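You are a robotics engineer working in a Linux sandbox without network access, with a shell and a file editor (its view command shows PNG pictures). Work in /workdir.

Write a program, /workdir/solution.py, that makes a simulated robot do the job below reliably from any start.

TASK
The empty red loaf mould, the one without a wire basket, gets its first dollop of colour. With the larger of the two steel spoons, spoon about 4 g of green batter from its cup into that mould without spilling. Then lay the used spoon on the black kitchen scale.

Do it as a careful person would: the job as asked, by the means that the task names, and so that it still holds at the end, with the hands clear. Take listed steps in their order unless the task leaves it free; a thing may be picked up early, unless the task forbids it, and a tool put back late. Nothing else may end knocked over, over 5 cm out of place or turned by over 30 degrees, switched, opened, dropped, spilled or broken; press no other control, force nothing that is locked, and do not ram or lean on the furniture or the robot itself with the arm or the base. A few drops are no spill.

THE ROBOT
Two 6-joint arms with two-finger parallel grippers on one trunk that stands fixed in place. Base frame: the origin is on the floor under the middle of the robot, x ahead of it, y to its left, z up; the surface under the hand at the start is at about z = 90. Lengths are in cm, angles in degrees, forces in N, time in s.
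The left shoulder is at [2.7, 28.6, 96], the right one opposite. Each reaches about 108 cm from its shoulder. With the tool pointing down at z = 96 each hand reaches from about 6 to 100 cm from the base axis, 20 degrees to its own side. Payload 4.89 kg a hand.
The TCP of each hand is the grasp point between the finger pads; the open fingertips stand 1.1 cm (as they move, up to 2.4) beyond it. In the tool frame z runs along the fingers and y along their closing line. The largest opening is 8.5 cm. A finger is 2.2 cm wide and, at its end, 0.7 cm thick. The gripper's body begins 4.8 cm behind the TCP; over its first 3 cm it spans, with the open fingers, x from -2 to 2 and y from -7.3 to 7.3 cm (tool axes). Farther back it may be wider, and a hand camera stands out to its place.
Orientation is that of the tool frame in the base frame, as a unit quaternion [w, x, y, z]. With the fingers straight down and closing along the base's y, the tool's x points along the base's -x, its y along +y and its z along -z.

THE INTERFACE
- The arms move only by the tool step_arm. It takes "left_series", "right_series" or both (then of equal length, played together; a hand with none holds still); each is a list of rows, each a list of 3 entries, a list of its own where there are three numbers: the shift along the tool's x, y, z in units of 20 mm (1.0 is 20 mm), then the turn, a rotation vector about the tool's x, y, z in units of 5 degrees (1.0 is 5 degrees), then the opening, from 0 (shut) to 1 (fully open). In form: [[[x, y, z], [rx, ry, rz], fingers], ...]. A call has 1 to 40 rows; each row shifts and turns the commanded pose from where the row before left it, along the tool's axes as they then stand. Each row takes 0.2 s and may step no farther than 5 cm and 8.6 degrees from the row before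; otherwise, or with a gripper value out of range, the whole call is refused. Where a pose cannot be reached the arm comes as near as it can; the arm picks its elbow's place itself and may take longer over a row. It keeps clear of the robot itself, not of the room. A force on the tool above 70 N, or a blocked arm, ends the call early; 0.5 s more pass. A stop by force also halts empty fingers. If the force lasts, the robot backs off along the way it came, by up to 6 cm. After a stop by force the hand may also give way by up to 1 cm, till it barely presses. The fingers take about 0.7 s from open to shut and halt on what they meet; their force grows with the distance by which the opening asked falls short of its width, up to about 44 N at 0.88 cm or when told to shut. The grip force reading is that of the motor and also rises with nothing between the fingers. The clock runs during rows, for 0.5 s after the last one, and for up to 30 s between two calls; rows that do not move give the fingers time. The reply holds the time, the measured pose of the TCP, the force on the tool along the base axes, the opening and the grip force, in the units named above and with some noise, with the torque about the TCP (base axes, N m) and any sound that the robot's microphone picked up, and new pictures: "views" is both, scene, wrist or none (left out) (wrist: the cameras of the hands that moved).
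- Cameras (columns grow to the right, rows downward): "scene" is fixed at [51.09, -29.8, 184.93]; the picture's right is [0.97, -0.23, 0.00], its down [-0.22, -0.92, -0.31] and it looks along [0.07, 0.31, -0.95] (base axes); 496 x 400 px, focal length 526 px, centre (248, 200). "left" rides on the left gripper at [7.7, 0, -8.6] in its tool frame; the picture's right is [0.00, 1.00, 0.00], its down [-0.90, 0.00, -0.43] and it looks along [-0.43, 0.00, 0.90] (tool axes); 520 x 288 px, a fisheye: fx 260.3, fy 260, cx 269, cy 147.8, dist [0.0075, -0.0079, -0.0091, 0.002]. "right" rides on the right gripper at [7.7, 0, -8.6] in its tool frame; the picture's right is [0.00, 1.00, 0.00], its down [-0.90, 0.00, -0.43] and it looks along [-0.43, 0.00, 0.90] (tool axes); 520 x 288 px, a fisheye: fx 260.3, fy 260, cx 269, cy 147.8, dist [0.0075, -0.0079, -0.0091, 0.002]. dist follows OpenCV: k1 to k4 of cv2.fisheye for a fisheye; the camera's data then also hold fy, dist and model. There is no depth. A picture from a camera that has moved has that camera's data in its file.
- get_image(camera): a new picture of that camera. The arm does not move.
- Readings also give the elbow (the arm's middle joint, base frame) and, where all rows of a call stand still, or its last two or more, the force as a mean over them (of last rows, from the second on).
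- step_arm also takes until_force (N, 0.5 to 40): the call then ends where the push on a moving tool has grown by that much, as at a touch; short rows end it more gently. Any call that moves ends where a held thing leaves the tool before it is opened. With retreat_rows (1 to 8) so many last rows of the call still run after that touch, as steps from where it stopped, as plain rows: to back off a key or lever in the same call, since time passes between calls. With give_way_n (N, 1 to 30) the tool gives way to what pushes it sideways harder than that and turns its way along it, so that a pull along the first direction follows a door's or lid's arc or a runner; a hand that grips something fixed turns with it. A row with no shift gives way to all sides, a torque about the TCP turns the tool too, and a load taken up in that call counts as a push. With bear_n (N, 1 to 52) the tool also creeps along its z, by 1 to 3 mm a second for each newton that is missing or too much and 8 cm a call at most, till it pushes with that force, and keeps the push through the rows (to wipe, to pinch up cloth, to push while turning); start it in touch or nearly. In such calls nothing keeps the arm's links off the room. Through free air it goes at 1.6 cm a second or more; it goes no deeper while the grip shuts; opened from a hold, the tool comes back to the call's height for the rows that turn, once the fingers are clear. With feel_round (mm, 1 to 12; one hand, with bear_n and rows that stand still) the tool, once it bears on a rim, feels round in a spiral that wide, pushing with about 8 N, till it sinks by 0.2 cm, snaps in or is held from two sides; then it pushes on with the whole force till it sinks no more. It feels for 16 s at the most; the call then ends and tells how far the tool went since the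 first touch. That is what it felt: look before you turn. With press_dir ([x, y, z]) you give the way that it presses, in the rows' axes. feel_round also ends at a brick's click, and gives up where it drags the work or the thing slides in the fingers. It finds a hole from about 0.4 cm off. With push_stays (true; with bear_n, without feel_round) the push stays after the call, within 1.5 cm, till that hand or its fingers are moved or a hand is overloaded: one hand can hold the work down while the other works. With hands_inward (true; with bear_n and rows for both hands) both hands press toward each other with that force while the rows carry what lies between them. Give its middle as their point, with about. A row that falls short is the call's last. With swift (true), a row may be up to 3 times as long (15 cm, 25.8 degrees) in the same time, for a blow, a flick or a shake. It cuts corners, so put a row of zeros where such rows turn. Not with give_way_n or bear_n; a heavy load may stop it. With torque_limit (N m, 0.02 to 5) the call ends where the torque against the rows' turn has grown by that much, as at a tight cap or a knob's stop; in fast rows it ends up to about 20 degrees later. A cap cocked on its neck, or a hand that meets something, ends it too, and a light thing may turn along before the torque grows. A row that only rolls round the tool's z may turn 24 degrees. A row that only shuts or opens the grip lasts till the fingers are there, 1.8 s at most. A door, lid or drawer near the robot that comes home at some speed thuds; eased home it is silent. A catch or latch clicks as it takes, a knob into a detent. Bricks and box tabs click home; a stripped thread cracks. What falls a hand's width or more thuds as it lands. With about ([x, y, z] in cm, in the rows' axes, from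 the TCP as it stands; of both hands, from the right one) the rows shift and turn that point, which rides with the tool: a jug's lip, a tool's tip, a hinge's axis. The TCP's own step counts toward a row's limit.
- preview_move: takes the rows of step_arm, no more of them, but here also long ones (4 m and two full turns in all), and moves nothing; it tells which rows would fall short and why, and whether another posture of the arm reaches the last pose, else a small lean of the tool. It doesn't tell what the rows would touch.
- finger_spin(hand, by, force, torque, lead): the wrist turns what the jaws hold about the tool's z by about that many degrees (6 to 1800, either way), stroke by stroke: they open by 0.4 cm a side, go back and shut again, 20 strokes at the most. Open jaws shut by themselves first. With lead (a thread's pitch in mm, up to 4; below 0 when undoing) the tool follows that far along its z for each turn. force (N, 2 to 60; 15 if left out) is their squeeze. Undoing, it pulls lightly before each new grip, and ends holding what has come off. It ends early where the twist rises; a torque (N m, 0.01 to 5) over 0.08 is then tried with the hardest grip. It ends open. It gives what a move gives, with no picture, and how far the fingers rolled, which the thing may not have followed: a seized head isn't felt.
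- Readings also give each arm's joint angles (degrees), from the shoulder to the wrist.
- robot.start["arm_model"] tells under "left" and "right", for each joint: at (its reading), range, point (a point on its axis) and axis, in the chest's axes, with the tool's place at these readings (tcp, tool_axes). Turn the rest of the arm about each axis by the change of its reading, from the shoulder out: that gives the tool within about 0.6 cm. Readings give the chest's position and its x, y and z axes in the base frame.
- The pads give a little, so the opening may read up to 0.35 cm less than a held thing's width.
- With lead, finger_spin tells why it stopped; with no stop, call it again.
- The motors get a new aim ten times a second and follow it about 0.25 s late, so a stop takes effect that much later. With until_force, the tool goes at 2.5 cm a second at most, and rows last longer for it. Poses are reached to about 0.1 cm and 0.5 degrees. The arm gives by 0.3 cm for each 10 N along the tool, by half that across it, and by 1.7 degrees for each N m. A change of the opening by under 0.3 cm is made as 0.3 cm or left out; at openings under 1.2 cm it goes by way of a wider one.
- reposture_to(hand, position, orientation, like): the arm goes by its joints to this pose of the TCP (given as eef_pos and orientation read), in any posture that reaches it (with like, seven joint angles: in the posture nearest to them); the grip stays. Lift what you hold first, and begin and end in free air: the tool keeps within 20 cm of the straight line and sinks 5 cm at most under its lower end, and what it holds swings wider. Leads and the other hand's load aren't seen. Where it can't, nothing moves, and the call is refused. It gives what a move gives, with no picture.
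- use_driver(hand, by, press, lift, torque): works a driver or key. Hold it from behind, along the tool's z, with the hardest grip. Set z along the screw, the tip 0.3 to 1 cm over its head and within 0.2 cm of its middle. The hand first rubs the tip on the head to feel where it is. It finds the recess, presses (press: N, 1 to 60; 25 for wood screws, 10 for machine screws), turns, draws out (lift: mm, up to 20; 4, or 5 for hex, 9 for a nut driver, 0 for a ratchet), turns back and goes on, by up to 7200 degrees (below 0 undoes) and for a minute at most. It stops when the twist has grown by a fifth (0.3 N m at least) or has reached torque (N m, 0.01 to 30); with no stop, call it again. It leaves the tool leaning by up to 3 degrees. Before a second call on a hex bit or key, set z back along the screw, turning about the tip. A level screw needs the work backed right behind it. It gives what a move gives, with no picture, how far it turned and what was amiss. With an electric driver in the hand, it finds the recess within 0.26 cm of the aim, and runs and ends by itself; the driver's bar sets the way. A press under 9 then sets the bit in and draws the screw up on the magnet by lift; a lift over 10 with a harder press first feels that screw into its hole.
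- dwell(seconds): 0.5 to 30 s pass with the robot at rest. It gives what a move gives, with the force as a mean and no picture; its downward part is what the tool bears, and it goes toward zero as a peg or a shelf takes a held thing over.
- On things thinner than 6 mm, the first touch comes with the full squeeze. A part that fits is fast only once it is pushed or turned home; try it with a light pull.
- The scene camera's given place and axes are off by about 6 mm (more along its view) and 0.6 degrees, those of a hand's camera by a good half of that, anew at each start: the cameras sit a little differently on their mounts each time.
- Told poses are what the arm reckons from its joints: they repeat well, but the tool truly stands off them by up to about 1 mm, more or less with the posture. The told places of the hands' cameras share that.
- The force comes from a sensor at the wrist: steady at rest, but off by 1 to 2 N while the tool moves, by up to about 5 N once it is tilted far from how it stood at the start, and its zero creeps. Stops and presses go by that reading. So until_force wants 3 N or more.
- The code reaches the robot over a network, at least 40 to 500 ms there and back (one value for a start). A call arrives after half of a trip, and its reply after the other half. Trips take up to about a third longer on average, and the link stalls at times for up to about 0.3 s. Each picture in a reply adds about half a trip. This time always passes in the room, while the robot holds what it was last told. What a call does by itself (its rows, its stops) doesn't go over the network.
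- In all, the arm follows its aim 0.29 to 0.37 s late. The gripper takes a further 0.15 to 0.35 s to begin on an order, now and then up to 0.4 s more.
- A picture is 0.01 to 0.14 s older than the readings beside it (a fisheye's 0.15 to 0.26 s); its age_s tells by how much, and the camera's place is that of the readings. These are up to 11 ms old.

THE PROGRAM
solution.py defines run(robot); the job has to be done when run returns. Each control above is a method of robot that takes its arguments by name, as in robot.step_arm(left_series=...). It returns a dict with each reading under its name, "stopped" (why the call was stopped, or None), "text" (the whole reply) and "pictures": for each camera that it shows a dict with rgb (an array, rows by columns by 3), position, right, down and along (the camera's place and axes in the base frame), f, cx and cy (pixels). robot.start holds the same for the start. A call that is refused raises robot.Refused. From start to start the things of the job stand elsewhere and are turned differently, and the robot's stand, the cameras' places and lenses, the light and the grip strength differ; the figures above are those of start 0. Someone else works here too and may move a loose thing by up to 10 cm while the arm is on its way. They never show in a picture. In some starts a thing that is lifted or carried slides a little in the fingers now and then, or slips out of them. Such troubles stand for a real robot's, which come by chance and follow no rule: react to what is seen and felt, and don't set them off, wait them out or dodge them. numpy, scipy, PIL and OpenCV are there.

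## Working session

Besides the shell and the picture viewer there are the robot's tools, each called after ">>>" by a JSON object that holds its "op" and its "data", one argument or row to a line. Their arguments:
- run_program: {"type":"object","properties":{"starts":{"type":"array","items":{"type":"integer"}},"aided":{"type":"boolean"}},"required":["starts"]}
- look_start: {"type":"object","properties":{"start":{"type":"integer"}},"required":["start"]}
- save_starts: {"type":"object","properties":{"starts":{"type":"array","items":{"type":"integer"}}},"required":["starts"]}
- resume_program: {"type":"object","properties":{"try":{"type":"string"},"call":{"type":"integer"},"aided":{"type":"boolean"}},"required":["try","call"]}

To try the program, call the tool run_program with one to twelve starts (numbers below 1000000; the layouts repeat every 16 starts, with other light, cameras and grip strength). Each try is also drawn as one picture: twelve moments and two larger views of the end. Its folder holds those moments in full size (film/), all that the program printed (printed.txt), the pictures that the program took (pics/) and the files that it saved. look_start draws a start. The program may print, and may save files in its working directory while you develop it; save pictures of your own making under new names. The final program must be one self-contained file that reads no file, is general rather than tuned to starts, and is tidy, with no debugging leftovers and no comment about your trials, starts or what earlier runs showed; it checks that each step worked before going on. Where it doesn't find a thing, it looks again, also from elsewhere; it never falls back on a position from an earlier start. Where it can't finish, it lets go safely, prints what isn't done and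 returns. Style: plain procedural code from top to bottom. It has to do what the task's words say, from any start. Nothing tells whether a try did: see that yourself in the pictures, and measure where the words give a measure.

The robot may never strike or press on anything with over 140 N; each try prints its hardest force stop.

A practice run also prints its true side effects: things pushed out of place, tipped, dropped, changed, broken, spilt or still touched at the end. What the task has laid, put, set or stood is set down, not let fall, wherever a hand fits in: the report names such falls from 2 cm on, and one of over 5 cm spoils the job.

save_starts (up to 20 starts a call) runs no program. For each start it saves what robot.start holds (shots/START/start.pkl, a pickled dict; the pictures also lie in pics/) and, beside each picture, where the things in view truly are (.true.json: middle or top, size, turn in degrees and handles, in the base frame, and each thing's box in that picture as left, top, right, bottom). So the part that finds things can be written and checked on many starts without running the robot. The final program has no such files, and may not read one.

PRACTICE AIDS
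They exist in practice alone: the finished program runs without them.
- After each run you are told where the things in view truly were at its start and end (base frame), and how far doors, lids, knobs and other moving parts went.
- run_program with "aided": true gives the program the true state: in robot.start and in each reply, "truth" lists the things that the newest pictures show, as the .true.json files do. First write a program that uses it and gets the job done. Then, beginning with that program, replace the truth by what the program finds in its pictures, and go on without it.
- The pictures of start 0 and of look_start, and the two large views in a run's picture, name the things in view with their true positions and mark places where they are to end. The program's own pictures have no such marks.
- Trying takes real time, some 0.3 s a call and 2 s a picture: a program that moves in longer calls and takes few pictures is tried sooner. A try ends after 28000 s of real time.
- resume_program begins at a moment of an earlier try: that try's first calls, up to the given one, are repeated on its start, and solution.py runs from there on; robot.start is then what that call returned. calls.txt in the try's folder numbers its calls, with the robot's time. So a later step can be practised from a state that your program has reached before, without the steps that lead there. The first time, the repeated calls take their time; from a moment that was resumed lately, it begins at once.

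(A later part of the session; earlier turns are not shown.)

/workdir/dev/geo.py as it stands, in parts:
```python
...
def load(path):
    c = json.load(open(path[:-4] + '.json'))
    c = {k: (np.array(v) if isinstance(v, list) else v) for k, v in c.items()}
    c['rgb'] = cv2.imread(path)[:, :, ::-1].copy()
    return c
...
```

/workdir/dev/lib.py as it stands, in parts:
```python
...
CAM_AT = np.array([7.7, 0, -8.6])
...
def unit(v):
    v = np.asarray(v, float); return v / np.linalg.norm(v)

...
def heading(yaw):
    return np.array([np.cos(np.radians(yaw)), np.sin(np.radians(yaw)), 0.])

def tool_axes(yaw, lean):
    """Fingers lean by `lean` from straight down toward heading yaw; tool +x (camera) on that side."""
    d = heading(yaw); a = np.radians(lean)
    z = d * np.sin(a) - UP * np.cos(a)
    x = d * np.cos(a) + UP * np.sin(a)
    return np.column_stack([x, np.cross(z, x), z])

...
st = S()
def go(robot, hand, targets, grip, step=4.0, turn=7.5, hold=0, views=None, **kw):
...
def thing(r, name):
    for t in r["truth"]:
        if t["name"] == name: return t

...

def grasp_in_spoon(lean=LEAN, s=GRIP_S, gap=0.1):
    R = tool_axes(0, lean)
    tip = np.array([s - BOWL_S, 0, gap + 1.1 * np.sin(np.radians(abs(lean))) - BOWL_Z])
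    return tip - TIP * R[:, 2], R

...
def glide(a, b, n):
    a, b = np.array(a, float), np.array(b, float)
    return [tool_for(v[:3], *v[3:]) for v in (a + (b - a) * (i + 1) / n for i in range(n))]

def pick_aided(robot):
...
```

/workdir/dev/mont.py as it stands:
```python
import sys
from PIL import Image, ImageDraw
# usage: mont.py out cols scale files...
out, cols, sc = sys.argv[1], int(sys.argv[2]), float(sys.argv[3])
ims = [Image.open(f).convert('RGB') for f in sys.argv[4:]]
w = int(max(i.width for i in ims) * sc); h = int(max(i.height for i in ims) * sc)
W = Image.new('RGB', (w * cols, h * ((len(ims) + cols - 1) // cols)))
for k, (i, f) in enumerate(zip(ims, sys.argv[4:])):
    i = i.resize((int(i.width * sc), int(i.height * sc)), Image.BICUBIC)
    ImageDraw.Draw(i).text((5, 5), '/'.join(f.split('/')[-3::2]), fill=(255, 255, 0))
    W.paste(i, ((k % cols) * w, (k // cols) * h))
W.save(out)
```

```bash
cd /workdir; cat $(ls -d runs/* | tail -1)/printed.txt
```

```text
--- 35 -3 0.15 0 0 before [74.5, 61.5, 90.9] -36.0 tilt 0 [90.0, 91.8] [[72.4, 63.0, 90.8]]
  shut 1.04 36.0 [-0.6, 0.3, 1.9] [74.6, 61.5, 90.9] -37.0 tilt 0 [90.0, 91.8] [[72.4, 63.1, 90.9]]
  lift 1.04 35.8 [74.4, 61.5, 93.9] -37.0 tilt 1 [92.9, 94.8] [[72.3, 63.1, 93.8]]
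--- 35 -3 0.15 1 0 before [74.5, 61.5, 90.9] -37.0 tilt 0 [90.0, 91.8] [[72.4, 63.1, 90.8]]
  shut 1.04 26.2 [-0.5, 0.6, 2.1] [74.5, 61.6, 90.9] -37.0 tilt 0 [90.0, 91.8] [[72.4, 63.1, 90.8]]
  lift 1.04 26.6 [74.5, 61.6, 93.9] -37.0 tilt 0 [93.0, 94.8] [[72.4, 63.1, 93.8]]
--- 35 -1.5 0.15 0 0 before [74.5, 61.6, 90.9] -37.0 tilt 0 [90.0, 91.8] [[72.4, 63.2, 90.8]]
  shut 0.94 35.3 [-0.4, 0.1, 2.0] [74.5, 61.6, 90.9] -38.0 tilt 1 [90.0, 91.8] [[72.5, 63.2, 90.8]]
  lift 0.94 35.8 [74.5, 61.5, 94.0] -38.0 tilt 1 [93.0, 95.0] [[72.4, 63.1, 94.0]]
--- 35 -1.5 0.15 1 0 before [74.5, 61.6, 90.9] -38.0 tilt 0 [90.0, 91.8] [[72.5, 63.2, 90.8]]
  shut 0.94 23.5 [-0.5, -0.3, 1.6] [74.6, 61.6, 90.9] -38.0 tilt 1 [90.0, 91.8] [[72.5, 63.3, 90.8]]
  lift 0.94 23.2 [74.6, 61.6, 93.8] -38.0 tilt 1 [92.8, 94.7] [[72.5, 63.2, 93.7]]
--- 35 0 0.15 0 0 before [74.5, 61.6, 90.9] -38.0 tilt 0 [90.0, 91.8] [[72.4, 63.2, 90.8]]
  shut 0.79 35.5 [-0.4, 0.1, 2.0] [74.5, 61.6, 90.9] -38.0 tilt 0 [90.0, 91.8] [[72.4, 63.3, 90.8]]
  lift 0.79 35.8 [74.5, 61.6, 93.9] -39.0 tilt 1 [92.8, 94.9] [[72.5, 63.2, 93.8]]
--- 35 0 0.15 1 0 before [74.5, 61.6, 90.9] -38.0 tilt 0 [90.0, 91.8] [[72.4, 63.2, 90.8]]
  shut 0.79 25.8 [-0.2, 0.3, 1.8] [74.5, 61.6, 90.9] -38.0 tilt 0 [90.0, 91.8] [[72.4, 63.2, 90.8]]
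  lift 0.79 25.6 [74.5, 61.7, 93.9] -38.0 tilt 0 [93.0, 94.8] [[72.4, 63.3, 93.9]]
--- 35 1 0.15 1 0 before [74.4, 61.4, 90.9] -38.0 tilt 17 [89.4, 92.4] [[72.3, 63.0, 90.9]]
  shut 0.72 29.9 [-0.2, 0.0, 2.5] [74.4, 61.5, 90.9] -37.0 tilt 8 [89.7, 92.1] [[72.3, 63.1, 90.9]]
  lift 0.72 29.6 [74.4, 61.5, 93.9] -37.0 tilt 8 [92.7, 95.1] [[72.3, 63.1, 93.9]]
--- 35 -4.5 0.1 1 0 before [74.5, 61.6, 90.9] -37.0 tilt 0 [90.0, 91.8] [[72.4, 63.2, 90.8]]
  shut 1.12 32.2 [-0.4, 0.1, 2.6] [74.5, 61.6, 90.9] -37.0 tilt 0 [90.0, 91.8] [[72.4, 63.2, 90.8]]
  lift 1.12 32.2 [74.5, 61.7, 93.9] -37.0 tilt 0 [93.0, 94.8] [[72.4, 63.2, 93.9]]
--- 0 -3 0.15 0 0 before [74.6, 61.6, 90.9] -37.0 tilt 0 [90.0, 91.8] [[72.5, 63.2, 90.8]]
  shut 1.04 35.4 [0.1, 0.5, 0.6] [74.6, 61.7, 90.9] -37.0 tilt 0 [90.0, 91.8] [[72.5, 63.2, 90.8]]
  lift 1.04 35.4 [74.5, 61.6, 93.9] -37.0 tilt 0 [93.0, 94.8] [[72.4, 63.2, 93.8]]
--- 0 -3 0.15 1 0 before [74.6, 61.6, 90.9] -37.0 tilt 4 [89.9, 91.9] [[72.4, 63.1, 90.8]]
  shut 1.04 36.0 [0.0, 0.5, 0.3] [74.6, 61.6, 90.9] -37.0 tilt 3 [89.9, 91.9] [[72.5, 63.2, 90.8]]
  lift 1.04 36.2 [74.6, 61.6, 93.9] -37.0 tilt 3 [92.9, 94.9] [[72.5, 63.2, 93.9]]
--- 0 -1 0.15 1 0 before [74.6, 61.6, 90.9] -37.0 tilt 4 [89.9, 91.9] [[72.5, 63.2, 90.8]]
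  shut 0.83 13.3 [0.1, 0.3, 0.1] [74.6, 61.6, 90.9] -37.0 tilt 3 [89.9, 91.9] [[72.5, 63.2, 90.8]]
  lift 0.83 12.7 [74.6, 61.6, 93.9] -37.0 tilt 3 [92.9, 94.9] [[72.5, 63.2, 93.9]]
--- 0 0.5 0.15 0 0 before [74.6, 61.6, 90.9] -37.0 tilt 4 [89.9, 91.9] [[72.5, 63.2, 90.8]]
  shut 0.72 35.6 [0.5, 0.8, 0.4] [74.6, 61.6, 90.9] -37.0 tilt 3 [89.9, 91.9] [[72.5, 63.2, 90.8]]
  lift 0.72 34.9 [74.6, 61.6, 93.9] -37.0 tilt 3 [92.8, 94.9] [[72.5, 63.2, 93.8]]
--- 20 -2 0.15 1 0 before [74.5, 61.6, 90.9] -37.0 tilt 4 [89.9, 91.9] [[72.4, 63.2, 90.8]]
  shut 0.97 19.3 [0.1, 0.2, 1.1] [74.5, 61.6, 90.9] -37.0 tilt 4 [89.9, 91.9] [[72.4, 63.2, 90.8]]
  lift 0.97 18.8 [74.5, 61.6, 93.7] -37.0 tilt 4 [92.7, 94.7] [[72.4, 63.2, 93.7]]
--- 35 -2 0.15 1 0.07 before [74.5, 61.6, 90.9] -37.0 tilt 4 [89.9, 91.9] [[72.4, 63.2, 90.8]]
  shut 0.97 21.8 [-0.4, 0.4, 2.5] [74.5, 61.6, 90.9] -37.0 tilt 4 [89.9, 91.9] [[72.4, 63.2, 90.8]]
  lift 0.97 21.8 [74.5, 61.7, 94.0] -37.0 tilt 4 [92.9, 95.0] [[72.4, 63.3, 93.9]]
```

```bash
cd /workdir; cat >> dev/lib.py <<'EOF'

MOVING = [0, 1, 3, 4, 5, 6]
def arm_of(start, hand):
    m = start["arm_model"][hand]
    C = np.array(start["chest axes"]).T; c = np.array(start["chest position"])
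    return dict(at=np.array(m["at"])[MOVING], range=np.array(m["range"])[MOVING], point=np.array(m["point"])[MOVING] @ C.T + c,
                axis=np.array([unit(a) for a in np.array(m["axis"])[MOVING] @ C.T]), tcp=C @ m["tcp"] + c, tool=C @ np.array(m["tool_axes"]).T)

def forward(arm, q):
    turns = Rot.from_rotvec(arm["axis"] * np.radians(q - arm["at"])[:, None]).as_matrix()
    R, t, pts, axs = np.eye(3), np.zeros(3), [], []
    for p, a, T in zip(arm["point"], arm["axis"], turns):
        pts.append(R @ p + t); axs.append(R @ a)
        t = t + R @ (p - T @ p); R = R @ T
    return R @ arm["tcp"] + t, R @ arm["tool"], np.array(pts), np.array(axs)

def inverse(arm, q, p, R):
    q = np.array(q, float)
    for _ in range(25):
        tcp, T, pts, axs = forward(arm, q)
        e = np.r_[p - tcp, 20 * Rot.from_matrix(R @ T.T).as_rotvec()]
        if np.abs(e).max() < 0.03: return q
        J = np.vstack([np.cross(axs, tcp - pts).T, 20 * axs.T])
        dq = np.degrees(np.linalg.solve(J.T @ J + 0.2 * np.eye(6), J.T @ e))
        q = q + dq * min(1, 20 / np.abs(dq).max())
    return None
EOF
cat > dev/k1.py <<'EOF'
exec(open('dev/lib.py').read())
np.set_printoptions(precision=1, suppress=True, linewidth=200)
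d = pickle.load(open('shots/9/start.pkl','rb'))
arm = arm_of(d, 'left')
def trace(keys, q=np.array([10,15,87,102,90,130.])):
    for i,k in enumerate(keys):
        path = glide(keys[max(i-1,0)], k, 10)
        for p,R in path:
            q2 = inverse(arm, q, p, R)
            if q2 is None: print('  fail', k); return
            q = q2
        tcp,T,pts,axs = forward(arm,q)
        print(k, 'q', q, 'tcp', tcp, 'cam', tcp+T@CAM_AT, 'w1', pts[3], 'w2', pts[4], 'z', T[:,2].round(2))
for m in [(72,-15),(85,5),(90,10),(85,-5),(92,-3)]:
  for Y in (-50,-70,-90):
    print(m,Y)
    trace([[65,10,105,Y,20,0],[*m,104,Y,10,0],[*m,98,Y,30,0],[*m,97,Y,45,80]])
EOF
python3 dev/k1.py
```

```text
(72, -15) -50
[65, 10, 105, -50, 20, 0] q [  7.2   3.3  97.5 111.9  79.9 138.2] tcp [ 58.7  17.5 109.7] cam [ 62.   13.5 120. ] w1 [ 46.5  36.2 131.1] w2 [ 44.9  23.6 131.1] z [ 0.2 -0.2 -1. ]
[72, -15, 104, -50, 10, 0] q [ 26.4  25.4  78.6 127.1  80.3 158.4] tcp [ 65.3  -7.  106.9] cam [ 67.4  -9.5 118. ] w1 [ 56.1  16.3 124.9] w2 [ 50.4   5.  124.9] z [ 0.3 -0.3 -0.9]
[72, -15, 98, -50, 30, 0] q [ 29.4  37.8  55.   97.6  88.2 159.5] tcp [ 66.3  -8.2 104.3] cam [ 70.7 -13.5 113.6] w1 [ 62.5   9.4 127.6] w2 [ 56.2  -1.7 127.6] z [ 0.1 -0.1 -1. ]
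[72, -15, 97, -50, 45, 80] q [ 44.5  39.8  76.9 153.7 140.7  99.7] tcp [ 66.4  -9.9 104.8] cam [ 59.3 -19.  105.2] w1 [ 49.9  -2.1 111. ] w2 [ 41.  -11.2 111. ] z [ 0.8  0.3 -0.5]
(72, -15) -70
[65, 10, 105, -70, 20, 0] q [  3.7   7.8  91.1 105.1  76.3 114.5] tcp [ 61.6  19.2 109.7] cam [ 63.4  14.3 120. ] w1 [ 50.4  38.4 132. ] w2 [ 49.6  25.8 132. ] z [ 0.1 -0.2 -1. ]
[72, -15, 104, -70, 10, 0] q [ 21.4  28.8  72.  118.   71.5 134.3] tcp [ 68.4  -5.2 106.9] cam [ 69.6  -8.3 118. ] w1 [ 60.7  19.8 125.9] w2 [ 56.    8.  125.9] z [ 0.1 -0.4 -0.9]
[72, -15, 98, -70, 30, 0] q [ 27.   40.2  50.7  94.6  86.6 137.1] tcp [ 69.   -6.7 104.3] cam [ 71.3 -13.2 113.6] w1 [ 65.1  11.2 127.8] w2 [ 59.3  -0.2 127.8] z [ 0.  -0.1 -1. ]
[72, -15, 97, -70, 45, 80] q [ 38.4  35.9  87.3 176.6 121.8  75.2] tcp [ 68.5  -8.3 104.8] cam [ 58.7 -14.4 105.2] w1 [ 50.8   5.6 109. ] w2 [ 42.9  -4.3 109. ] z [ 0.9 -0.  -0.5]
(72, -15) -90
[65, 10, 105, -90, 20, 0] q [ 2.4 14.5 81.7 96.8 75.  92.5] tcp [ 65.   19.8 109.7] cam [ 65.   14.6 120. ] w1 [ 55.5  39.2 133. ] w2 [ 55.   26.5 133. ] z [ 0.  -0.3 -1. ]
[72, -15, 104, -90, 10, 0] q [ 18.6  36.2  58.  102.7  66.4 110.3] tcp [ 72.   -4.5 106.9] cam [ 72.   -7.9 118. ] w1 [ 66.7  20.9 127.4] w2 [ 62.6   8.9 127.4] z [ 0.  -0.4 -0.9]
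[72, -15, 98, -90, 30, 0] q [ 25.3  45.3  41.6  89.1  85.5 115.4] tcp [ 72.   -6.1 104.3] cam [ 72.  -13.1 113.6] w1 [ 68.4  11.7 128.1] w2 [ 62.9   0.2 128.1] z [ 0.  -0.1 -1. ]
[72, -15, 97, -90, 45, 80] q [ 30.3  33.7  92.1 185.1  98.3  58.7] tcp [ 71.   -7.5 104.8] cam [ 59.7  -9.9 105.2] w1 [ 53.4  13.5 108.4] w2 [ 47.    2.5 108.4] z [ 0.8 -0.3 -0.5]
(85, 5) -50
[65, 10, 105, -50, 20, 0] q [  7.2   3.3  97.5 111.9  79.9 138.2] tcp [ 58.7  17.5 109.7] cam [ 62.   13.5 120. ] w1 [ 46.5  36.2 131.1] w2 [ 44.9  23.6 131.1] z [ 0.2 -0.2 -1. ]
[85, 5, 104, -50, 10, 0] q [  6.6  27.8  73.9 120.5  73.1 139.5] tcp [ 78.3  13.  106.9] cam [ 80.4  10.5 118. ] w1 [ 63.7  34.6 125.6] w2 [ 62.3  22.  125.6] z [ 0.3 -0.3 -0.9]
[85, 5, 98, -50, 30, 0] q [ 11.7  39.6  52.   95.5  86.9 141.8] tcp [ 79.3  11.8 104.3] cam [ 83.7   6.5 113.6] w1 [ 70.7  27.9 127.7] w2 [ 68.2  15.4 127.7] z [ 0.1 -0.1 -1. ]
[85, 5, 97, -50, 45, 80] q [ 24.2  36.7  85.5 173.2 126.4  79.5] tcp [ 79.4  10.1 104.8] cam [ 72.3   1.  105.2] w1 [ 59.1  17.4 109.3] w2 [ 53.9   5.8 109.3] z [ 0.8  0.3 -0.5]
(85, 5) -70
[65, 10, 105, -70, 20, 0] q [  3.7   7.8  91.1 105.1  76.3 114.5] tcp [ 61.6  19.2 109.7] cam [ 63.4  14.3 120. ] w1 [ 50.4  38.4 132. ] w2 [ 49.6  25.8 132. ] z [ 0.1 -0.2 -1. ]
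[85, 5, 104, -70, 10, 0] q [  3.3  34.3  61.6 106.4  67.2 115.4] tcp [ 81.4  14.8 106.9] cam [ 82.6  11.7 118. ] w1 [ 68.8  37.7 127. ] w2 [ 68.1  25.  127. ] z [ 0.1 -0.4 -0.9]
[85, 5, 98, -70, 30, 0] q [  9.9  44.   43.9  90.5  85.7 120. ] tcp [ 82.   13.3 104.3] cam [ 84.3   6.8 113.6] w1 [ 73.6  29.5 128. ] w2 [ 71.4  17.  128. ] z [ 0.  -0.1 -1. ]
[85, 5, 97, -70, 45, 80] q [ 16.4  33.9  91.6 184.2 103.5  61.9] tcp [ 81.5  11.7 104.8] cam [ 71.7   5.6 105.2] w1 [ 59.2  25.6 108.5] w2 [ 55.6  13.5 108.5] z [ 0.9 -0.  -0.5]
(85, 5) -90
[65, 10, 105, -90, 20, 0] q [ 2.4 14.5 81.7 96.8 75.  92.5] tcp [ 65.   19.8 109.7] cam [ 65.   14.6 120. ] w1 [ 55.5  39.2 133. ] w2 [ 55.   26.5 133. ] z [ 0.  -0.3 -1. ]
[85, 5, 104, -90, 10, 0] q [ 2.1 45.8 39.8 86.6 65.  92.3] tcp [ 85.   15.5 106.9] cam [ 85.   12.1 118. ] w1 [ 75.5  38.8 128.7] w2 [ 75.   26.1 128.7] z [ 0.  -0.4 -0.9]
[85, 5, 98, -90, 30, 0] q [ 9.  51.6 29.7 82.1 85.1 99. ] tcp [ 85.   13.9 104.3] cam [ 85.    6.9 113.6] w1 [ 77.1  30.1 128.3] w2 [ 75.1  17.5 128.3] z [ 0.  -0.1 -1. ]
[85, 5, 97, -90, 45, 80] q [  8.3  34.2  91.1 184.4  79.3  47.5] tcp [ 84.   12.5 104.8] cam [ 72.7  10.1 105.2] w1 [ 61.2  33.2 108.5] w2 [ 59.3  20.7 108.5] z [ 0.8 -0.3 -0.5]
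(90, 10) -50
[65, 10, 105, -50, 20, 0] q [  7.2   3.3  97.5 111.9  79.9 138.2] tcp [ 58.7  17.5 109.7] cam [ 62.   13.5 120. ] w1 [ 46.5  36.2 131.1] w2 [ 44.9  23.6 131.1] z [ 0.2 -0.2 -1. ]
[90, 10, 104, -50, 10, 0] q [  2.2  32.7  66.  116.1  71.8 135. ] tcp [ 83.3  18.  106.9] cam [ 85.4  15.5 118. ] w1 [ 67.6  38.9 125.9] w2 [ 67.1  26.2 125.9] z [ 0.3 -0.3 -0.9]
[90, 10, 98, -50, 30, 0] q [  7.5  45.3  42.   91.   86.6 137.6] tcp [ 84.3  16.8 104.3] cam [ 88.7  11.5 113.6] w1 [ 74.7  32.3 127.8] w2 [ 73.   19.7 127.8] z [ 0.1 -0.1 -1. ]
[90, 10, 97, -50, 45, 80] q [ 18.5  39.   81.8 174.2 121.9  75.3] tcp [ 84.4  15.1 104.8] cam [ 77.3   6.  105.2] w1 [ 63.   22.1 109. ] w2 [ 59.   10.1 109. ] z [ 0.8  0.3 -0.5]
(90, 10) -70
[65, 10, 105, -70, 20, 0] q [  3.7   7.8  91.1 105.1  76.3 114.5] tcp [ 61.6  19.2 109.7] cam [ 63.4  14.3 120. ] w1 [ 50.4  38.4 132. ] w2 [ 49.6  25.8 132. ] z [ 0.1 -0.2 -1. ]
[90, 10, 104, -70, 10, 0] q [ -0.6  40.7  50.7 100.2  66.5 111.2] tcp [ 86.4  19.8 106.9] cam [ 87.6  16.7 118. ] w1 [ 72.9  42.  127.3] w2 [ 73.   29.3 127.3] z [ 0.1 -0.4 -0.9]
[90, 10, 98, -70, 30, 0] q [  5.9  51.4  30.6  84.1  85.5 115.9] tcp [ 87.   18.3 104.3] cam [ 89.3  11.8 113.6] w1 [ 77.6  34.  128. ] w2 [ 76.3  21.3 128. ] z [ 0.  -0.1 -1. ]
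[90, 10, 97, -70, 45, 80] q [ 10.8  36.7  86.8 182.7  98.7  59. ] tcp [ 86.5  16.7 104.8] cam [ 76.7  10.6 105.2] w1 [ 62.9  30.4 108.4] w2 [ 60.6  17.9 108.4] z [ 0.9 -0.  -0.5]
(90, 10) -90
[65, 10, 105, -90, 20, 0] q [ 2.4 14.5 81.7 96.8 75.  92.5] tcp [ 65.   19.8 109.7] cam [ 65.   14.6 120. ] w1 [ 55.5  39.2 133. ] w2 [ 55.   26.5 133. ] z [ 0.  -0.3 -1. ]
[90, 10, 104, -90, 10, 0] q [-1.4 57.2 18.1 74.7 65.  88.4] tcp [ 90.   20.5 106.9] cam [ 90.   17.1 117.9] w1 [ 79.7  43.2 129. ] w2 [ 80.   30.5 129. ] z [ 0.  -0.4 -0.9]
  fail [90, 10, 98, -90, 30, 0]
(85, -5) -50
[65, 10, 105, -50, 20, 0] q [  7.2   3.3  97.5 111.9  79.9 138.2] tcp [ 58.7  17.5 109.7] cam [ 62.   13.5 120. ] w1 [ 46.5  36.2 131.1] w2 [ 44.9  23.6 131.1] z [ 0.2 -0.2 -1. ]
[85, -5, 104, -50, 10, 0] q [ 14.7  33.4  65.7 120.   75.9 147.4] tcp [ 78.3   3.  106.9] cam [ 80.4   0.5 118. ] w1 [ 65.9  25.5 125.3] w2 [ 62.6  13.2 125.3] z [ 0.3 -0.3 -0.9]
[85, -5, 98, -50, 30, 0] q [ 18.8  47.8  37.6  89.7  87.4 148.9] tcp [ 79.3   1.8 104.3] cam [ 83.8  -3.5 113.6] w1 [ 72.6  18.6 127.7] w2 [ 68.5   6.6 127.7] z [ 0.1 -0.1 -1. ]
[85, -5, 97, -50, 45, 80] q [ 31.6  43.4  72.5 163.  132.   85.8] tcp [ 79.4   0.1 104.8] cam [ 72.3  -9.  105.2] w1 [ 60.5   7.6 109.7] w2 [ 53.9  -3.2 109.7] z [ 0.8  0.3 -0.5]
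(85, -5) -70
[65, 10, 105, -70, 20, 0] q [  3.7   7.8  91.1 105.1  76.3 114.5] tcp [ 61.6  19.2 109.7] cam [ 63.4  14.3 120. ] w1 [ 50.4  38.4 132. ] w2 [ 49.6  25.8 132. ] z [ 0.1 -0.2 -1. ]
[85, -5, 104, -70, 10, 0] q [ 10.9  39.4  54.  106.9  68.7 123.5] tcp [ 81.4   4.8 106.9] cam [ 82.6   1.7 118. ] w1 [ 70.8  28.8 126.5] w2 [ 68.4  16.3 126.5] z [ 0.1 -0.4 -0.9]
[85, -5, 98, -70, 30, 0] q [ 16.8  53.1  27.6  83.7  86.  126.9] tcp [ 82.    3.3 104.3] cam [ 84.3  -3.2 113.6] w1 [ 75.4  20.3 127.9] w2 [ 71.7   8.2 127.9] z [ 0.  -0.1 -1. ]
[85, -5, 97, -70, 45, 80] q [ 24.8  39.9  80.9 178.  110.6  66.6] tcp [ 81.5   1.7 104.8] cam [ 71.7  -4.4 105.2] w1 [ 61.   15.8 108.6] w2 [ 55.7   4.3 108.6] z [ 0.9 -0.  -0.5]
(85, -5) -90
[65, 10, 105, -90, 20, 0] q [ 2.4 14.5 81.7 96.8 75.  92.5] tcp [ 65.   19.8 109.7] cam [ 65.   14.6 120. ] w1 [ 55.5  39.2 133. ] w2 [ 55.   26.5 133. ] z [ 0.  -0.3 -1. ]
[85, -5, 104, -90, 10, 0] q [  9.1  51.9  29.6  85.7  65.3 100.1] tcp [ 85.    5.5 106.9] cam [ 85.    2.1 118. ] w1 [ 77.2  29.8 128.1] w2 [ 75.1  17.3 128.1] z [ 0.  -0.4 -0.9]
  fail [85, -5, 98, -90, 30, 0]
(92, -3) -50
[65, 10, 105, -50, 20, 0] q [  7.2   3.3  97.5 111.9  79.9 138.2] tcp [ 58.7  17.5 109.7] cam [ 62.   13.5 120. ] w1 [ 46.5  36.2 131.1] w2 [ 44.9  23.6 131.1] z [ 0.2 -0.2 -1. ]
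[92, -3, 104, -50, 10, 0] q [ 12.   42.3  50.7 113.2  74.9 144.7] tcp [ 85.3   5.  106.9] cam [ 87.4   2.5 118. ] w1 [ 72.1  27.2 125.4] w2 [ 69.5  14.8 125.4] z [ 0.3 -0.3 -0.9]
  fail [92, -3, 98, -50, 30, 0]
(92, -3) -70
[65, 10, 105, -70, 20, 0] q [  3.7   7.8  91.1 105.1  76.3 114.5] tcp [ 61.6  19.2 109.7] cam [ 63.4  14.3 120. ] w1 [ 50.4  38.4 132. ] w2 [ 49.6  25.8 132. ] z [ 0.1 -0.2 -1. ]
[92, -3, 104, -70, 10, 0] q [  8.6  51.1  33.1  96.8  68.2 121.1] tcp [ 88.4   6.8 106.9] cam [ 89.6   3.7 118. ] w1 [ 77.2  30.5 126.7] w2 [ 75.3  17.9 126.7] z [ 0.1 -0.4 -0.9]
  fail [92, -3, 98, -70, 30, 0]
(92, -3) -90
[65, 10, 105, -90, 20, 0] q [ 2.4 14.5 81.7 96.8 75.  92.5] tcp [ 65.   19.8 109.7] cam [ 65.   14.6 120. ] w1 [ 55.5  39.2 133. ] w2 [ 55.   26.5 133. ] z [ 0.  -0.3 -1. ]
  fail [92, -3, 104, -90, 10, 0]
```

```bash
cd /workdir; cat > dev/e4.py <<'EOF'
def run(robot):
    st.r = robot.start
    for k in range(3):
        m = thing(st.r, "empty loaf mould"); c = np.array(m["centre"]); yaw = m["yaw"]
        if heading(yaw)[1] > 0: yaw -= 180
        side = heading(yaw - 90)
        q = c + side * 4.85; q[2] = 98.9
        R = tool_axes(yaw, 0)
        go(robot, "right", [(q + [0, 0, 12 if k == 0 else 4], R)], 0.35, views="scene")
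        if k and thing(st.r, "empty loaf mould")["centre"] == m["centre"]: break
    go(robot, "right", [(q, R)], 0.35, step=1)
    go(robot, "right", [(q, R)], 0, hold=4)
    R2 = tool_axes(-90, 0); q2 = np.array([73 - 4.85, -26, 98.9 + 1.8])
    go(robot, "right", [(q + [0, 0, 5], R), (q2 + [0, 0, 3], R2)], 0, step=2)
    go(robot, "right", [(q2, R2)], 0, step=0.3)
    go(robot, "right", [(q2, R2)], 0.35, hold=4)
    go(robot, "right", [(q2 + [0, 0, 10], R2), (np.array([60, -40, 112]), tool_axes(180, 0)), (np.array([61, -36, 99]), tool_axes(180, 0))], 1, views="both")
    bowl, yaw = pick_aided(robot)
    robot.get_image(camera="scene")
    st.r = robot.dwell(seconds=0.5)
    print(st.r["truth"])
EOF
cat dev/lib.py dev/e4.py > solution.py; sed -i 's/gap=0.1)/gap=0.2)/' dev/lib.py solution.py
```

```text
(no output)
```

>>> {"op": "run_program", "data": {
  "starts": [25],
  "aided": true
}}

```text
start 25: the program ran to its end; ended at 41 s after 16 calls; force stops 0; side effects: spare mould was pushed out of place; dessert spoon is still touched; picture: runs/005_start25/film.png
truly, at the start (base frame, cm): spoon middle [69.1, 53.1, 90.9], turned -42.0 degrees; cup of green batter middle [60.9, -0.4, 95.0], turned 20.0 degrees; empty loaf mould middle [80.0, 5.0, 94.7], turned -90.0 degrees; kitchen scale pan top [71.8, -27.0, 91.8], turned -90.0 degrees; kitchen scale tare button middle [61.4, -32.5, 91.9], slid to -0.0 (shut 0.0, open 0.2); kitchen scale middle [70.0, -27.0, 90.9], turned -90.0 degrees; pink spatula spoon middle [86.2, 30.8, 90.4], turned -47.0 degrees
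truly, at the end (base frame, cm): spoon middle [69.1, 53.1, 105.9], turned -42.0 degrees; cup of green batter middle [60.9, -0.4, 95.0], turned 20.0 degrees; empty loaf mould middle [73.0, -26.0, 96.5], turned -90.0 degrees; kitchen scale pan top [71.8, -27.0, 91.8], turned -90.0 degrees; kitchen scale tare button middle [61.4, -32.5, 91.9], slid to -0.0 (shut 0.0, open 0.2); kitchen scale middle [70.0, -27.0, 90.9], turned -90.0 degrees; stick blender middle [87.0, 76.0, 107.0], turned -90.0 degrees; empty mixing cup middle [87.0, -52.5, 95.0], turned -90.0 degrees; swirl stick middle [93.0, -42.5, 90.3], turned 1.0 degrees; mixing pitcher middle [95.4, 65.5, 97.8], turned -10.0 degrees; teal spatula spoon middle [93.0, -37.5, 90.4], turned 6.0 degrees; pink spatula spoon middle [86.2, 30.8, 90.4], turned -47.0 degrees; soap trimming middle [70.3, -73.1, 90.4], turned -65.0 degrees; sponge middle [85.5, -69.0, 91.6]; dial middle [90.0, 88.0, 94.8], turned to 0.0 degrees (shut 0.0, open 355.0); soap trimming middle [67.3, -77.4, 90.6], turned -18.0 degrees
truly, parts that move: kitchen scale tare button slides from 0 (shut) to 2 (open) mm: -0 at the start, -0 to -0 on the way, -0 at the end; dial turns from 0 (shut) to 355 (open) degrees: 0 at the start, 0 to 0 on the way, 0 at the end
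 1, 'foot_top_z': [104.9, 106.9], 'handles': [[67.1, 54.9, 105.9]]}
[{'name': 'spoon', 'centre': [69.1, 53.1, 105.9], 'size': [18.9, 3.9, 1.8], 'yaw': -42.0, 'tilt': 1, 'foot_top_z': [104.9, 106.8], 'handles': [[67.1, 54.9, 105.9]]}, {'name': 'cup of green batter', 'centre': [60.9, -0.4, 95.0], 'size': [8.8, 8.6, 10.0], 'yaw': 20.0, 'tilt': 0, 'foot_top_z': [90.0, 100.0]}, {'name': 'empty loaf mould', 'centre': [73.0, -26.0, 96.5], 'size': [30.8, 10.4, 9.5], 'yaw': -90.0, 'tilt': 0, 'foot_top_z': [91.8, 101.3]}, {'name': 'kitchen scale pan', 'top': [71.8, -27.0, 91.8], 'size': [14.6, 14.0], 'yaw': -90.0}, {'name': 'kitchen scale tare button', 'centre': [61.4, -32.5, 91.9], 'handles': [[61.4, -32.5, 92.1]], 'moves': 'slides', 'axis': [0.0, 0.0, -1.0], 'now': -0.0, 'shut_open': [0.0, 0.2]}, {'name': 'kitchen scale', 'centre': [70.0, -27.0, 90.9], 'size': [17.0, 22.0, 1.8], 'yaw': -90.0, 'tilt': 0, 'foot_top_z': [90.0, 91.8]}, {'name': 'stick blender', 'centre': [87.0, 76.0, 107.0], 'size': [6.3, 6.3, 34.0], 'yaw': -90.0, 'tilt': 0, 'foot_top_z': [90.0, 124.0], 'handles': [[87.0, 76.0, 115.5]]}, {'name': 'empty mixing cup', 'centre': [87.0, -52.5, 95.0], 'size': [8.8, 8.6, 10.0], 'yaw': -90.0, 'tilt': 0, 'foot_top_z': [90.0, 100.0]}, {'name': 'swirl stick', 'centre': [93.0, -42.5, 90.3], 'size': [22.0, 0.6, 0.6], 'yaw': 1.0, 'tilt': 0, 'foot_top_z': [90.0, 90.6]}, {'name': 'mixing pitcher', 'centre': [95.4, 65.5, 97.8], 'size': [18.0, 12.5, 15.5], 'yaw': -10.0, 'tilt': 0, 'foot_top_z': [90.0, 105.5], 'handles': [[87.6, 66.8, 99.2]]}, {'name': 'teal spatula spoon', 'centre': [93.0, -37.5, 90.4], 'size': [21.0, 2.8, 0.9], 'yaw': 6.0, 'tilt': 1, 'foot_top_z': [89.8, 91.0], 'handles': [[89.0, -37.9, 90.3]]}, {'name': 'pink spatula spoon', 'centre': [86.2, 30.8, 90.4], 'size': [21.0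, 2.8, 0.9], 'yaw': -47.0, 'tilt': 1, 'foot_top_z': [89.8, 91.0], 'handles': [[83.5, 33.7, 90.3]]}, {'name': 'soap trimming', 'centre': [70.3, -73.1, 90.4], 'size': [2.7, 1.9, 0.8], 'yaw': -65.0, 'tilt': 0, 'foot_top_z': [90.0, 90.8]}, {'name': 'sponge', 'centre': [85.5, -69.0, 91.6], 'corners': [[90.6, -67.3, 90.3], [81.9, -64.9, 90.3], [80.4, -70.7, 90.3], [89.1, -73.1, 92.9]], 'top_z': 93.2}, {'name': 'dial', 'centre': [90.0, 88.0, 94.8], 'moves': 'turns', 'axis': [0.0, 0.0, -1.0], 'pivot': [90.0, 88.0, 93.9], 'now': 0.0, 'shut_open': [0.0, 355.0]}, {'name': 'soap trimming', 'centre': [67.3, -77.4, 90.6], 'size': [3.1, 2.2, 1.1], 'yaw': -18.0, 'tilt': 0, 'foot_top_z': [90.0, 91.1]}]
```

```bash
cd /workdir; R=$(ls -d runs/* | tail -1); tail -2 $R/calls.txt; cp $R/film.png v/a.png
```

```text
15 39.3 s get_image
16 40.7 s dwell
```

View /workdir/v/a.png

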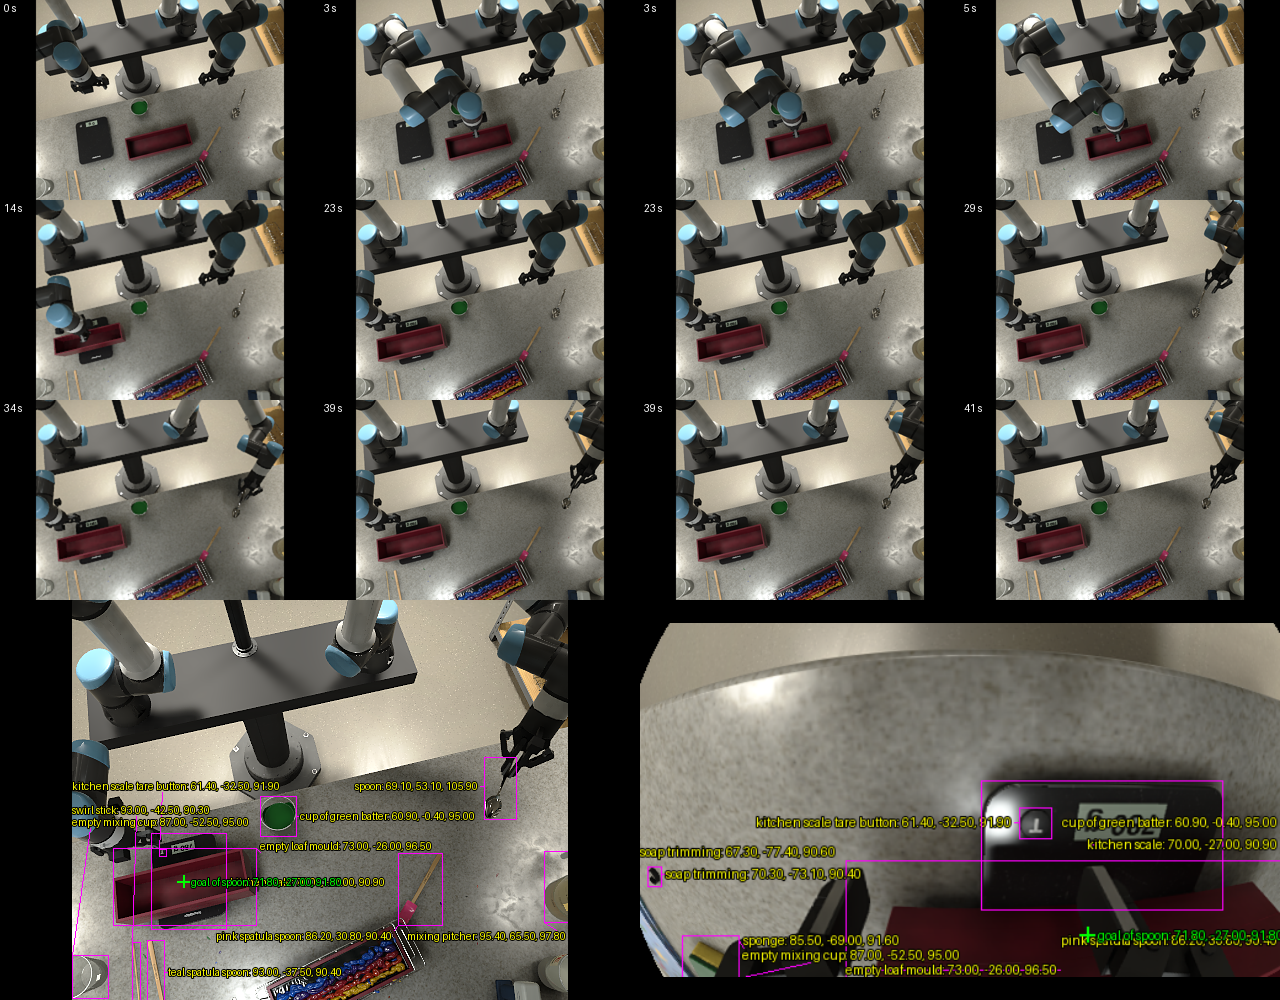

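```bash
cd /workdir; cat > dev/e5.py <<'EOF'
def rimz(th, u=0.5, margin=0.4):
    t = np.radians(th); return 100 + margin - (4.4 + u) * np.tan(t) + 0.2 / np.cos(t)
def run(robot):
    st.r = robot.start; st.quiet = 1
    cup = np.array([60.9, -0.4, 95]); Y = -60
    b = cup + heading(Y) * 0.5
    cur = [69.1 + 6.45 * np.cos(np.radians(-42)), 53.1 + 6.45 * np.sin(np.radians(-42)), 106.65, -42, 0, 0]
    def mv(keys, views=None, **kw):
        nonlocal cur
        path = []
        for k, n in keys:
            path += glide(cur, k, n); cur = list(k)
        return go(robot, "left", path, 0, views=views, **kw)
    at = lambda z, th: [b[0], b[1], z, Y, th, 0]
    m = [73, -16]
    for name, th, wait in [("pivot", 0, 0), ("20", 20, 4), ("25", 25, 4), ("15", 15, 4)]:
        mv([(at(106, 20), 15), (at(103, 35), 4), (at(97.1, 35), 12)])
        robot.dwell(seconds=1)
        mv([(at(rimz(t), t), 2) for t in np.arange(32.5, th - 0.1, -2.5)] + [(at(102.5, th), 8)])
        if wait: robot.dwell(seconds=wait)
        r = mv([(at(104, 0), 8)], views="wrist", hold=3)
        print(name, r["t"], thing(r, "spoon"))
        r = mv([([*m, 106, Y, 0, 0], 20), ([*m, 100.5, Y, 25, 0], 10), ([*m, 99, Y, 45, 80], 20)])
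        robot.dwell(seconds=3)
        robot.get_image(camera="left")
        r = mv([([*m, 100.5, Y, 25, 0], 12), ([*m, 108, Y, 20, 0], 6)], views="wrist", hold=3)
        robot.get_image(camera="right")
        print(thing(r, "spoon"))
EOF
cat dev/lib.py dev/e5.py > solution.py
```

```text
(no output)
```

>>> {"op": "resume_program", "data": {
  "try": "runs/005_start25",
  "call": 16,
  "aided": true
}}

```text
start 25: the program ran to its end; ended at 215 s after 43 calls; force stops 0; side effects: spare mould was pushed out of place; dessert spoon is still touched; picture: runs/006_start25/film.png
truly, at the start (base frame, cm): spoon middle [69.1, 53.1, 90.9], turned -42.0 degrees; cup of green batter middle [60.9, -0.4, 95.0], turned 20.0 degrees; empty loaf mould middle [80.0, 5.0, 94.7], turned -90.0 degrees; kitchen scale pan top [71.8, -27.0, 91.8], turned -90.0 degrees; kitchen scale tare button middle [61.4, -32.5, 91.9], slid to -0.0 (shut 0.0, open 0.2); kitchen scale middle [70.0, -27.0, 90.9], turned -90.0 degrees; pink spatula spoon middle [86.2, 30.8, 90.4], turned -47.0 degrees
truly, at the end (base frame, cm): spoon middle [69.7, -10.5, 109.6], turned -60.0 degrees; cup of green batter middle [60.9, -0.4, 95.0], turned 20.0 degrees; empty loaf mould middle [73.0, -26.0, 96.5], turned -90.0 degrees; kitchen scale pan top [71.8, -27.0, 91.8], turned -90.0 degrees; kitchen scale tare button middle [61.4, -32.5, 91.9], slid to -0.0 (shut 0.0, open 0.2); kitchen scale middle [70.0, -27.0, 90.9], turned -90.0 degrees; empty mixing cup middle [87.0, -52.5, 95.0], turned -90.0 degrees; swirl stick middle [93.0, -42.5, 90.3], turned 1.0 degrees; teal spatula spoon middle [93.0, -37.5, 90.4], turned 6.0 degrees; soap trimming middle [70.3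, -73.1, 90.4], turned -65.0 degrees; wire basket middle [101.4, 5.2, 95.7], turned -79.0 degrees; rainbow soap loaf middle [101.5, 5.0, 95.2]; loaf mould middle [101.5, 5.0, 95.3], turned -79.0 degrees; sponge middle [85.5, -69.0, 91.6]; soap trimming middle [67.3, -77.4, 90.6], turned -18.0 degrees
truly, parts that move: kitchen scale tare button slides from 0 (shut) to 2 (open) mm: -0 at the start, -0 to -0 on the way, -0 at the end; top right drawer unit drawer slides from 0 (shut) to 475 (open) mm: 0 at the start, 0 to 0 on the way, 0 at the end; top left drawer unit drawer slides from 0 (shut) to 475 (open) mm: 0 at the start, 0 to 0 on the way, 0 at the end; dial turns from 0 (shut) to 355 (open) degrees: 0 at the start, 0 to 0 on the way, 0 at the end; second left drawer unit drawer slides from 0 (shut) to 475 (open) mm: 0 at the start, 0 to 0 on the way, 0 at the end
pivot 60.9 {'name': 'spoon', 'centre': [57.9, 4.8, 103.2], 'size': [18.9, 3.9, 1.8], 'yaw': -60.0, 'tilt': 1, 'foot_top_z': [102.2, 104.2], 'handles': [[56.5, 7.1, 103.2]]}
{'name': 'spoon', 'centre': [69.8, -10.5, 109.5], 'size': [18.9, 3.9, 1.8], 'yaw': -60.0, 'tilt': 21, 'foot_top_z': [105.4, 113.7], 'handles': [[68.5, -8.3, 110.4]]}
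20 104.9 {'name': 'spoon', 'centre': [57.8, 4.7, 103.3], 'size': [18.9, 3.9, 1.8], 'yaw': -60.0, 'tilt': 1, 'foot_top_z': [102.3, 104.2], 'handles': [[56.5, 7.0, 103.2]]}
{'name': 'spoon', 'centre': [69.8, -10.4, 109.6], 'size': [18.9, 3.9, 1.8], 'yaw': -60.0, 'tilt': 20, 'foot_top_z': [105.5, 113.7], 'handles': [[68.6, -8.3, 110.4]]}
25 147.9 {'name': 'spoon', 'centre': [57.8, 4.8, 103.3], 'size': [18.9, 3.9, 1.8], 'yaw': -60.0, 'tilt': 1, 'foot_top_z': [102.3, 104.2], 'handles': [[56.5, 7.1, 103.2]]}
{'name': 'spoon', 'centre': [69.8, -10.4, 109.6], 'size': [18.9, 3.9, 1.8], 'yaw': -60.0, 'tilt': 20, 'foot_top_z': [105.5, 113.7], 'handles': [[68.5, -8.3, 110.4]]}
15 192.7 {'name': 'spoon', 'centre': [57.8, 4.8, 103.3], 'size': [18.9, 3.9, 1.8], 'yaw': -60.0, 'tilt': 2, 'foot_top_z': [102.4, 104.3], 'handles': [[56.5, 7.0, 103.3]]}
{'name': 'spoon', 'centre': [69.7, -10.5, 109.6], 'size': [18.9, 3.9, 1.8], 'yaw': -60.0, 'tilt': 20, 'foot_top_z': [105.4, 113.7], 'handles': [[68.5, -8.3, 110.4]]}
```

```bash
cd /workdir; R=$(ls -d runs/* | tail -1); ls $R/pics/*.png; python3 dev/mont.py v/a.png 4 1 $(ls $R/pics/*.png | tail -16)
```

```text
runs/006_start25/pics/029_left.png
runs/006_start25/pics/035_left.png
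runs/006_start25/pics/036_left.png
runs/006_start25/pics/038_right.png
runs/006_start25/pics/045_left.png
runs/006_start25/pics/052_left.png
runs/006_start25/pics/053_left.png
runs/006_start25/pics/054_right.png
runs/006_start25/pics/061_left.png
runs/006_start25/pics/066_left.png
runs/006_start25/pics/067_left.png
runs/006_start25/pics/069_right.png
runs/006_start25/pics/076_left.png
runs/006_start25/pics/081_left.png
runs/006_start25/pics/082_left.png
runs/006_start25/pics/084_right.png
```

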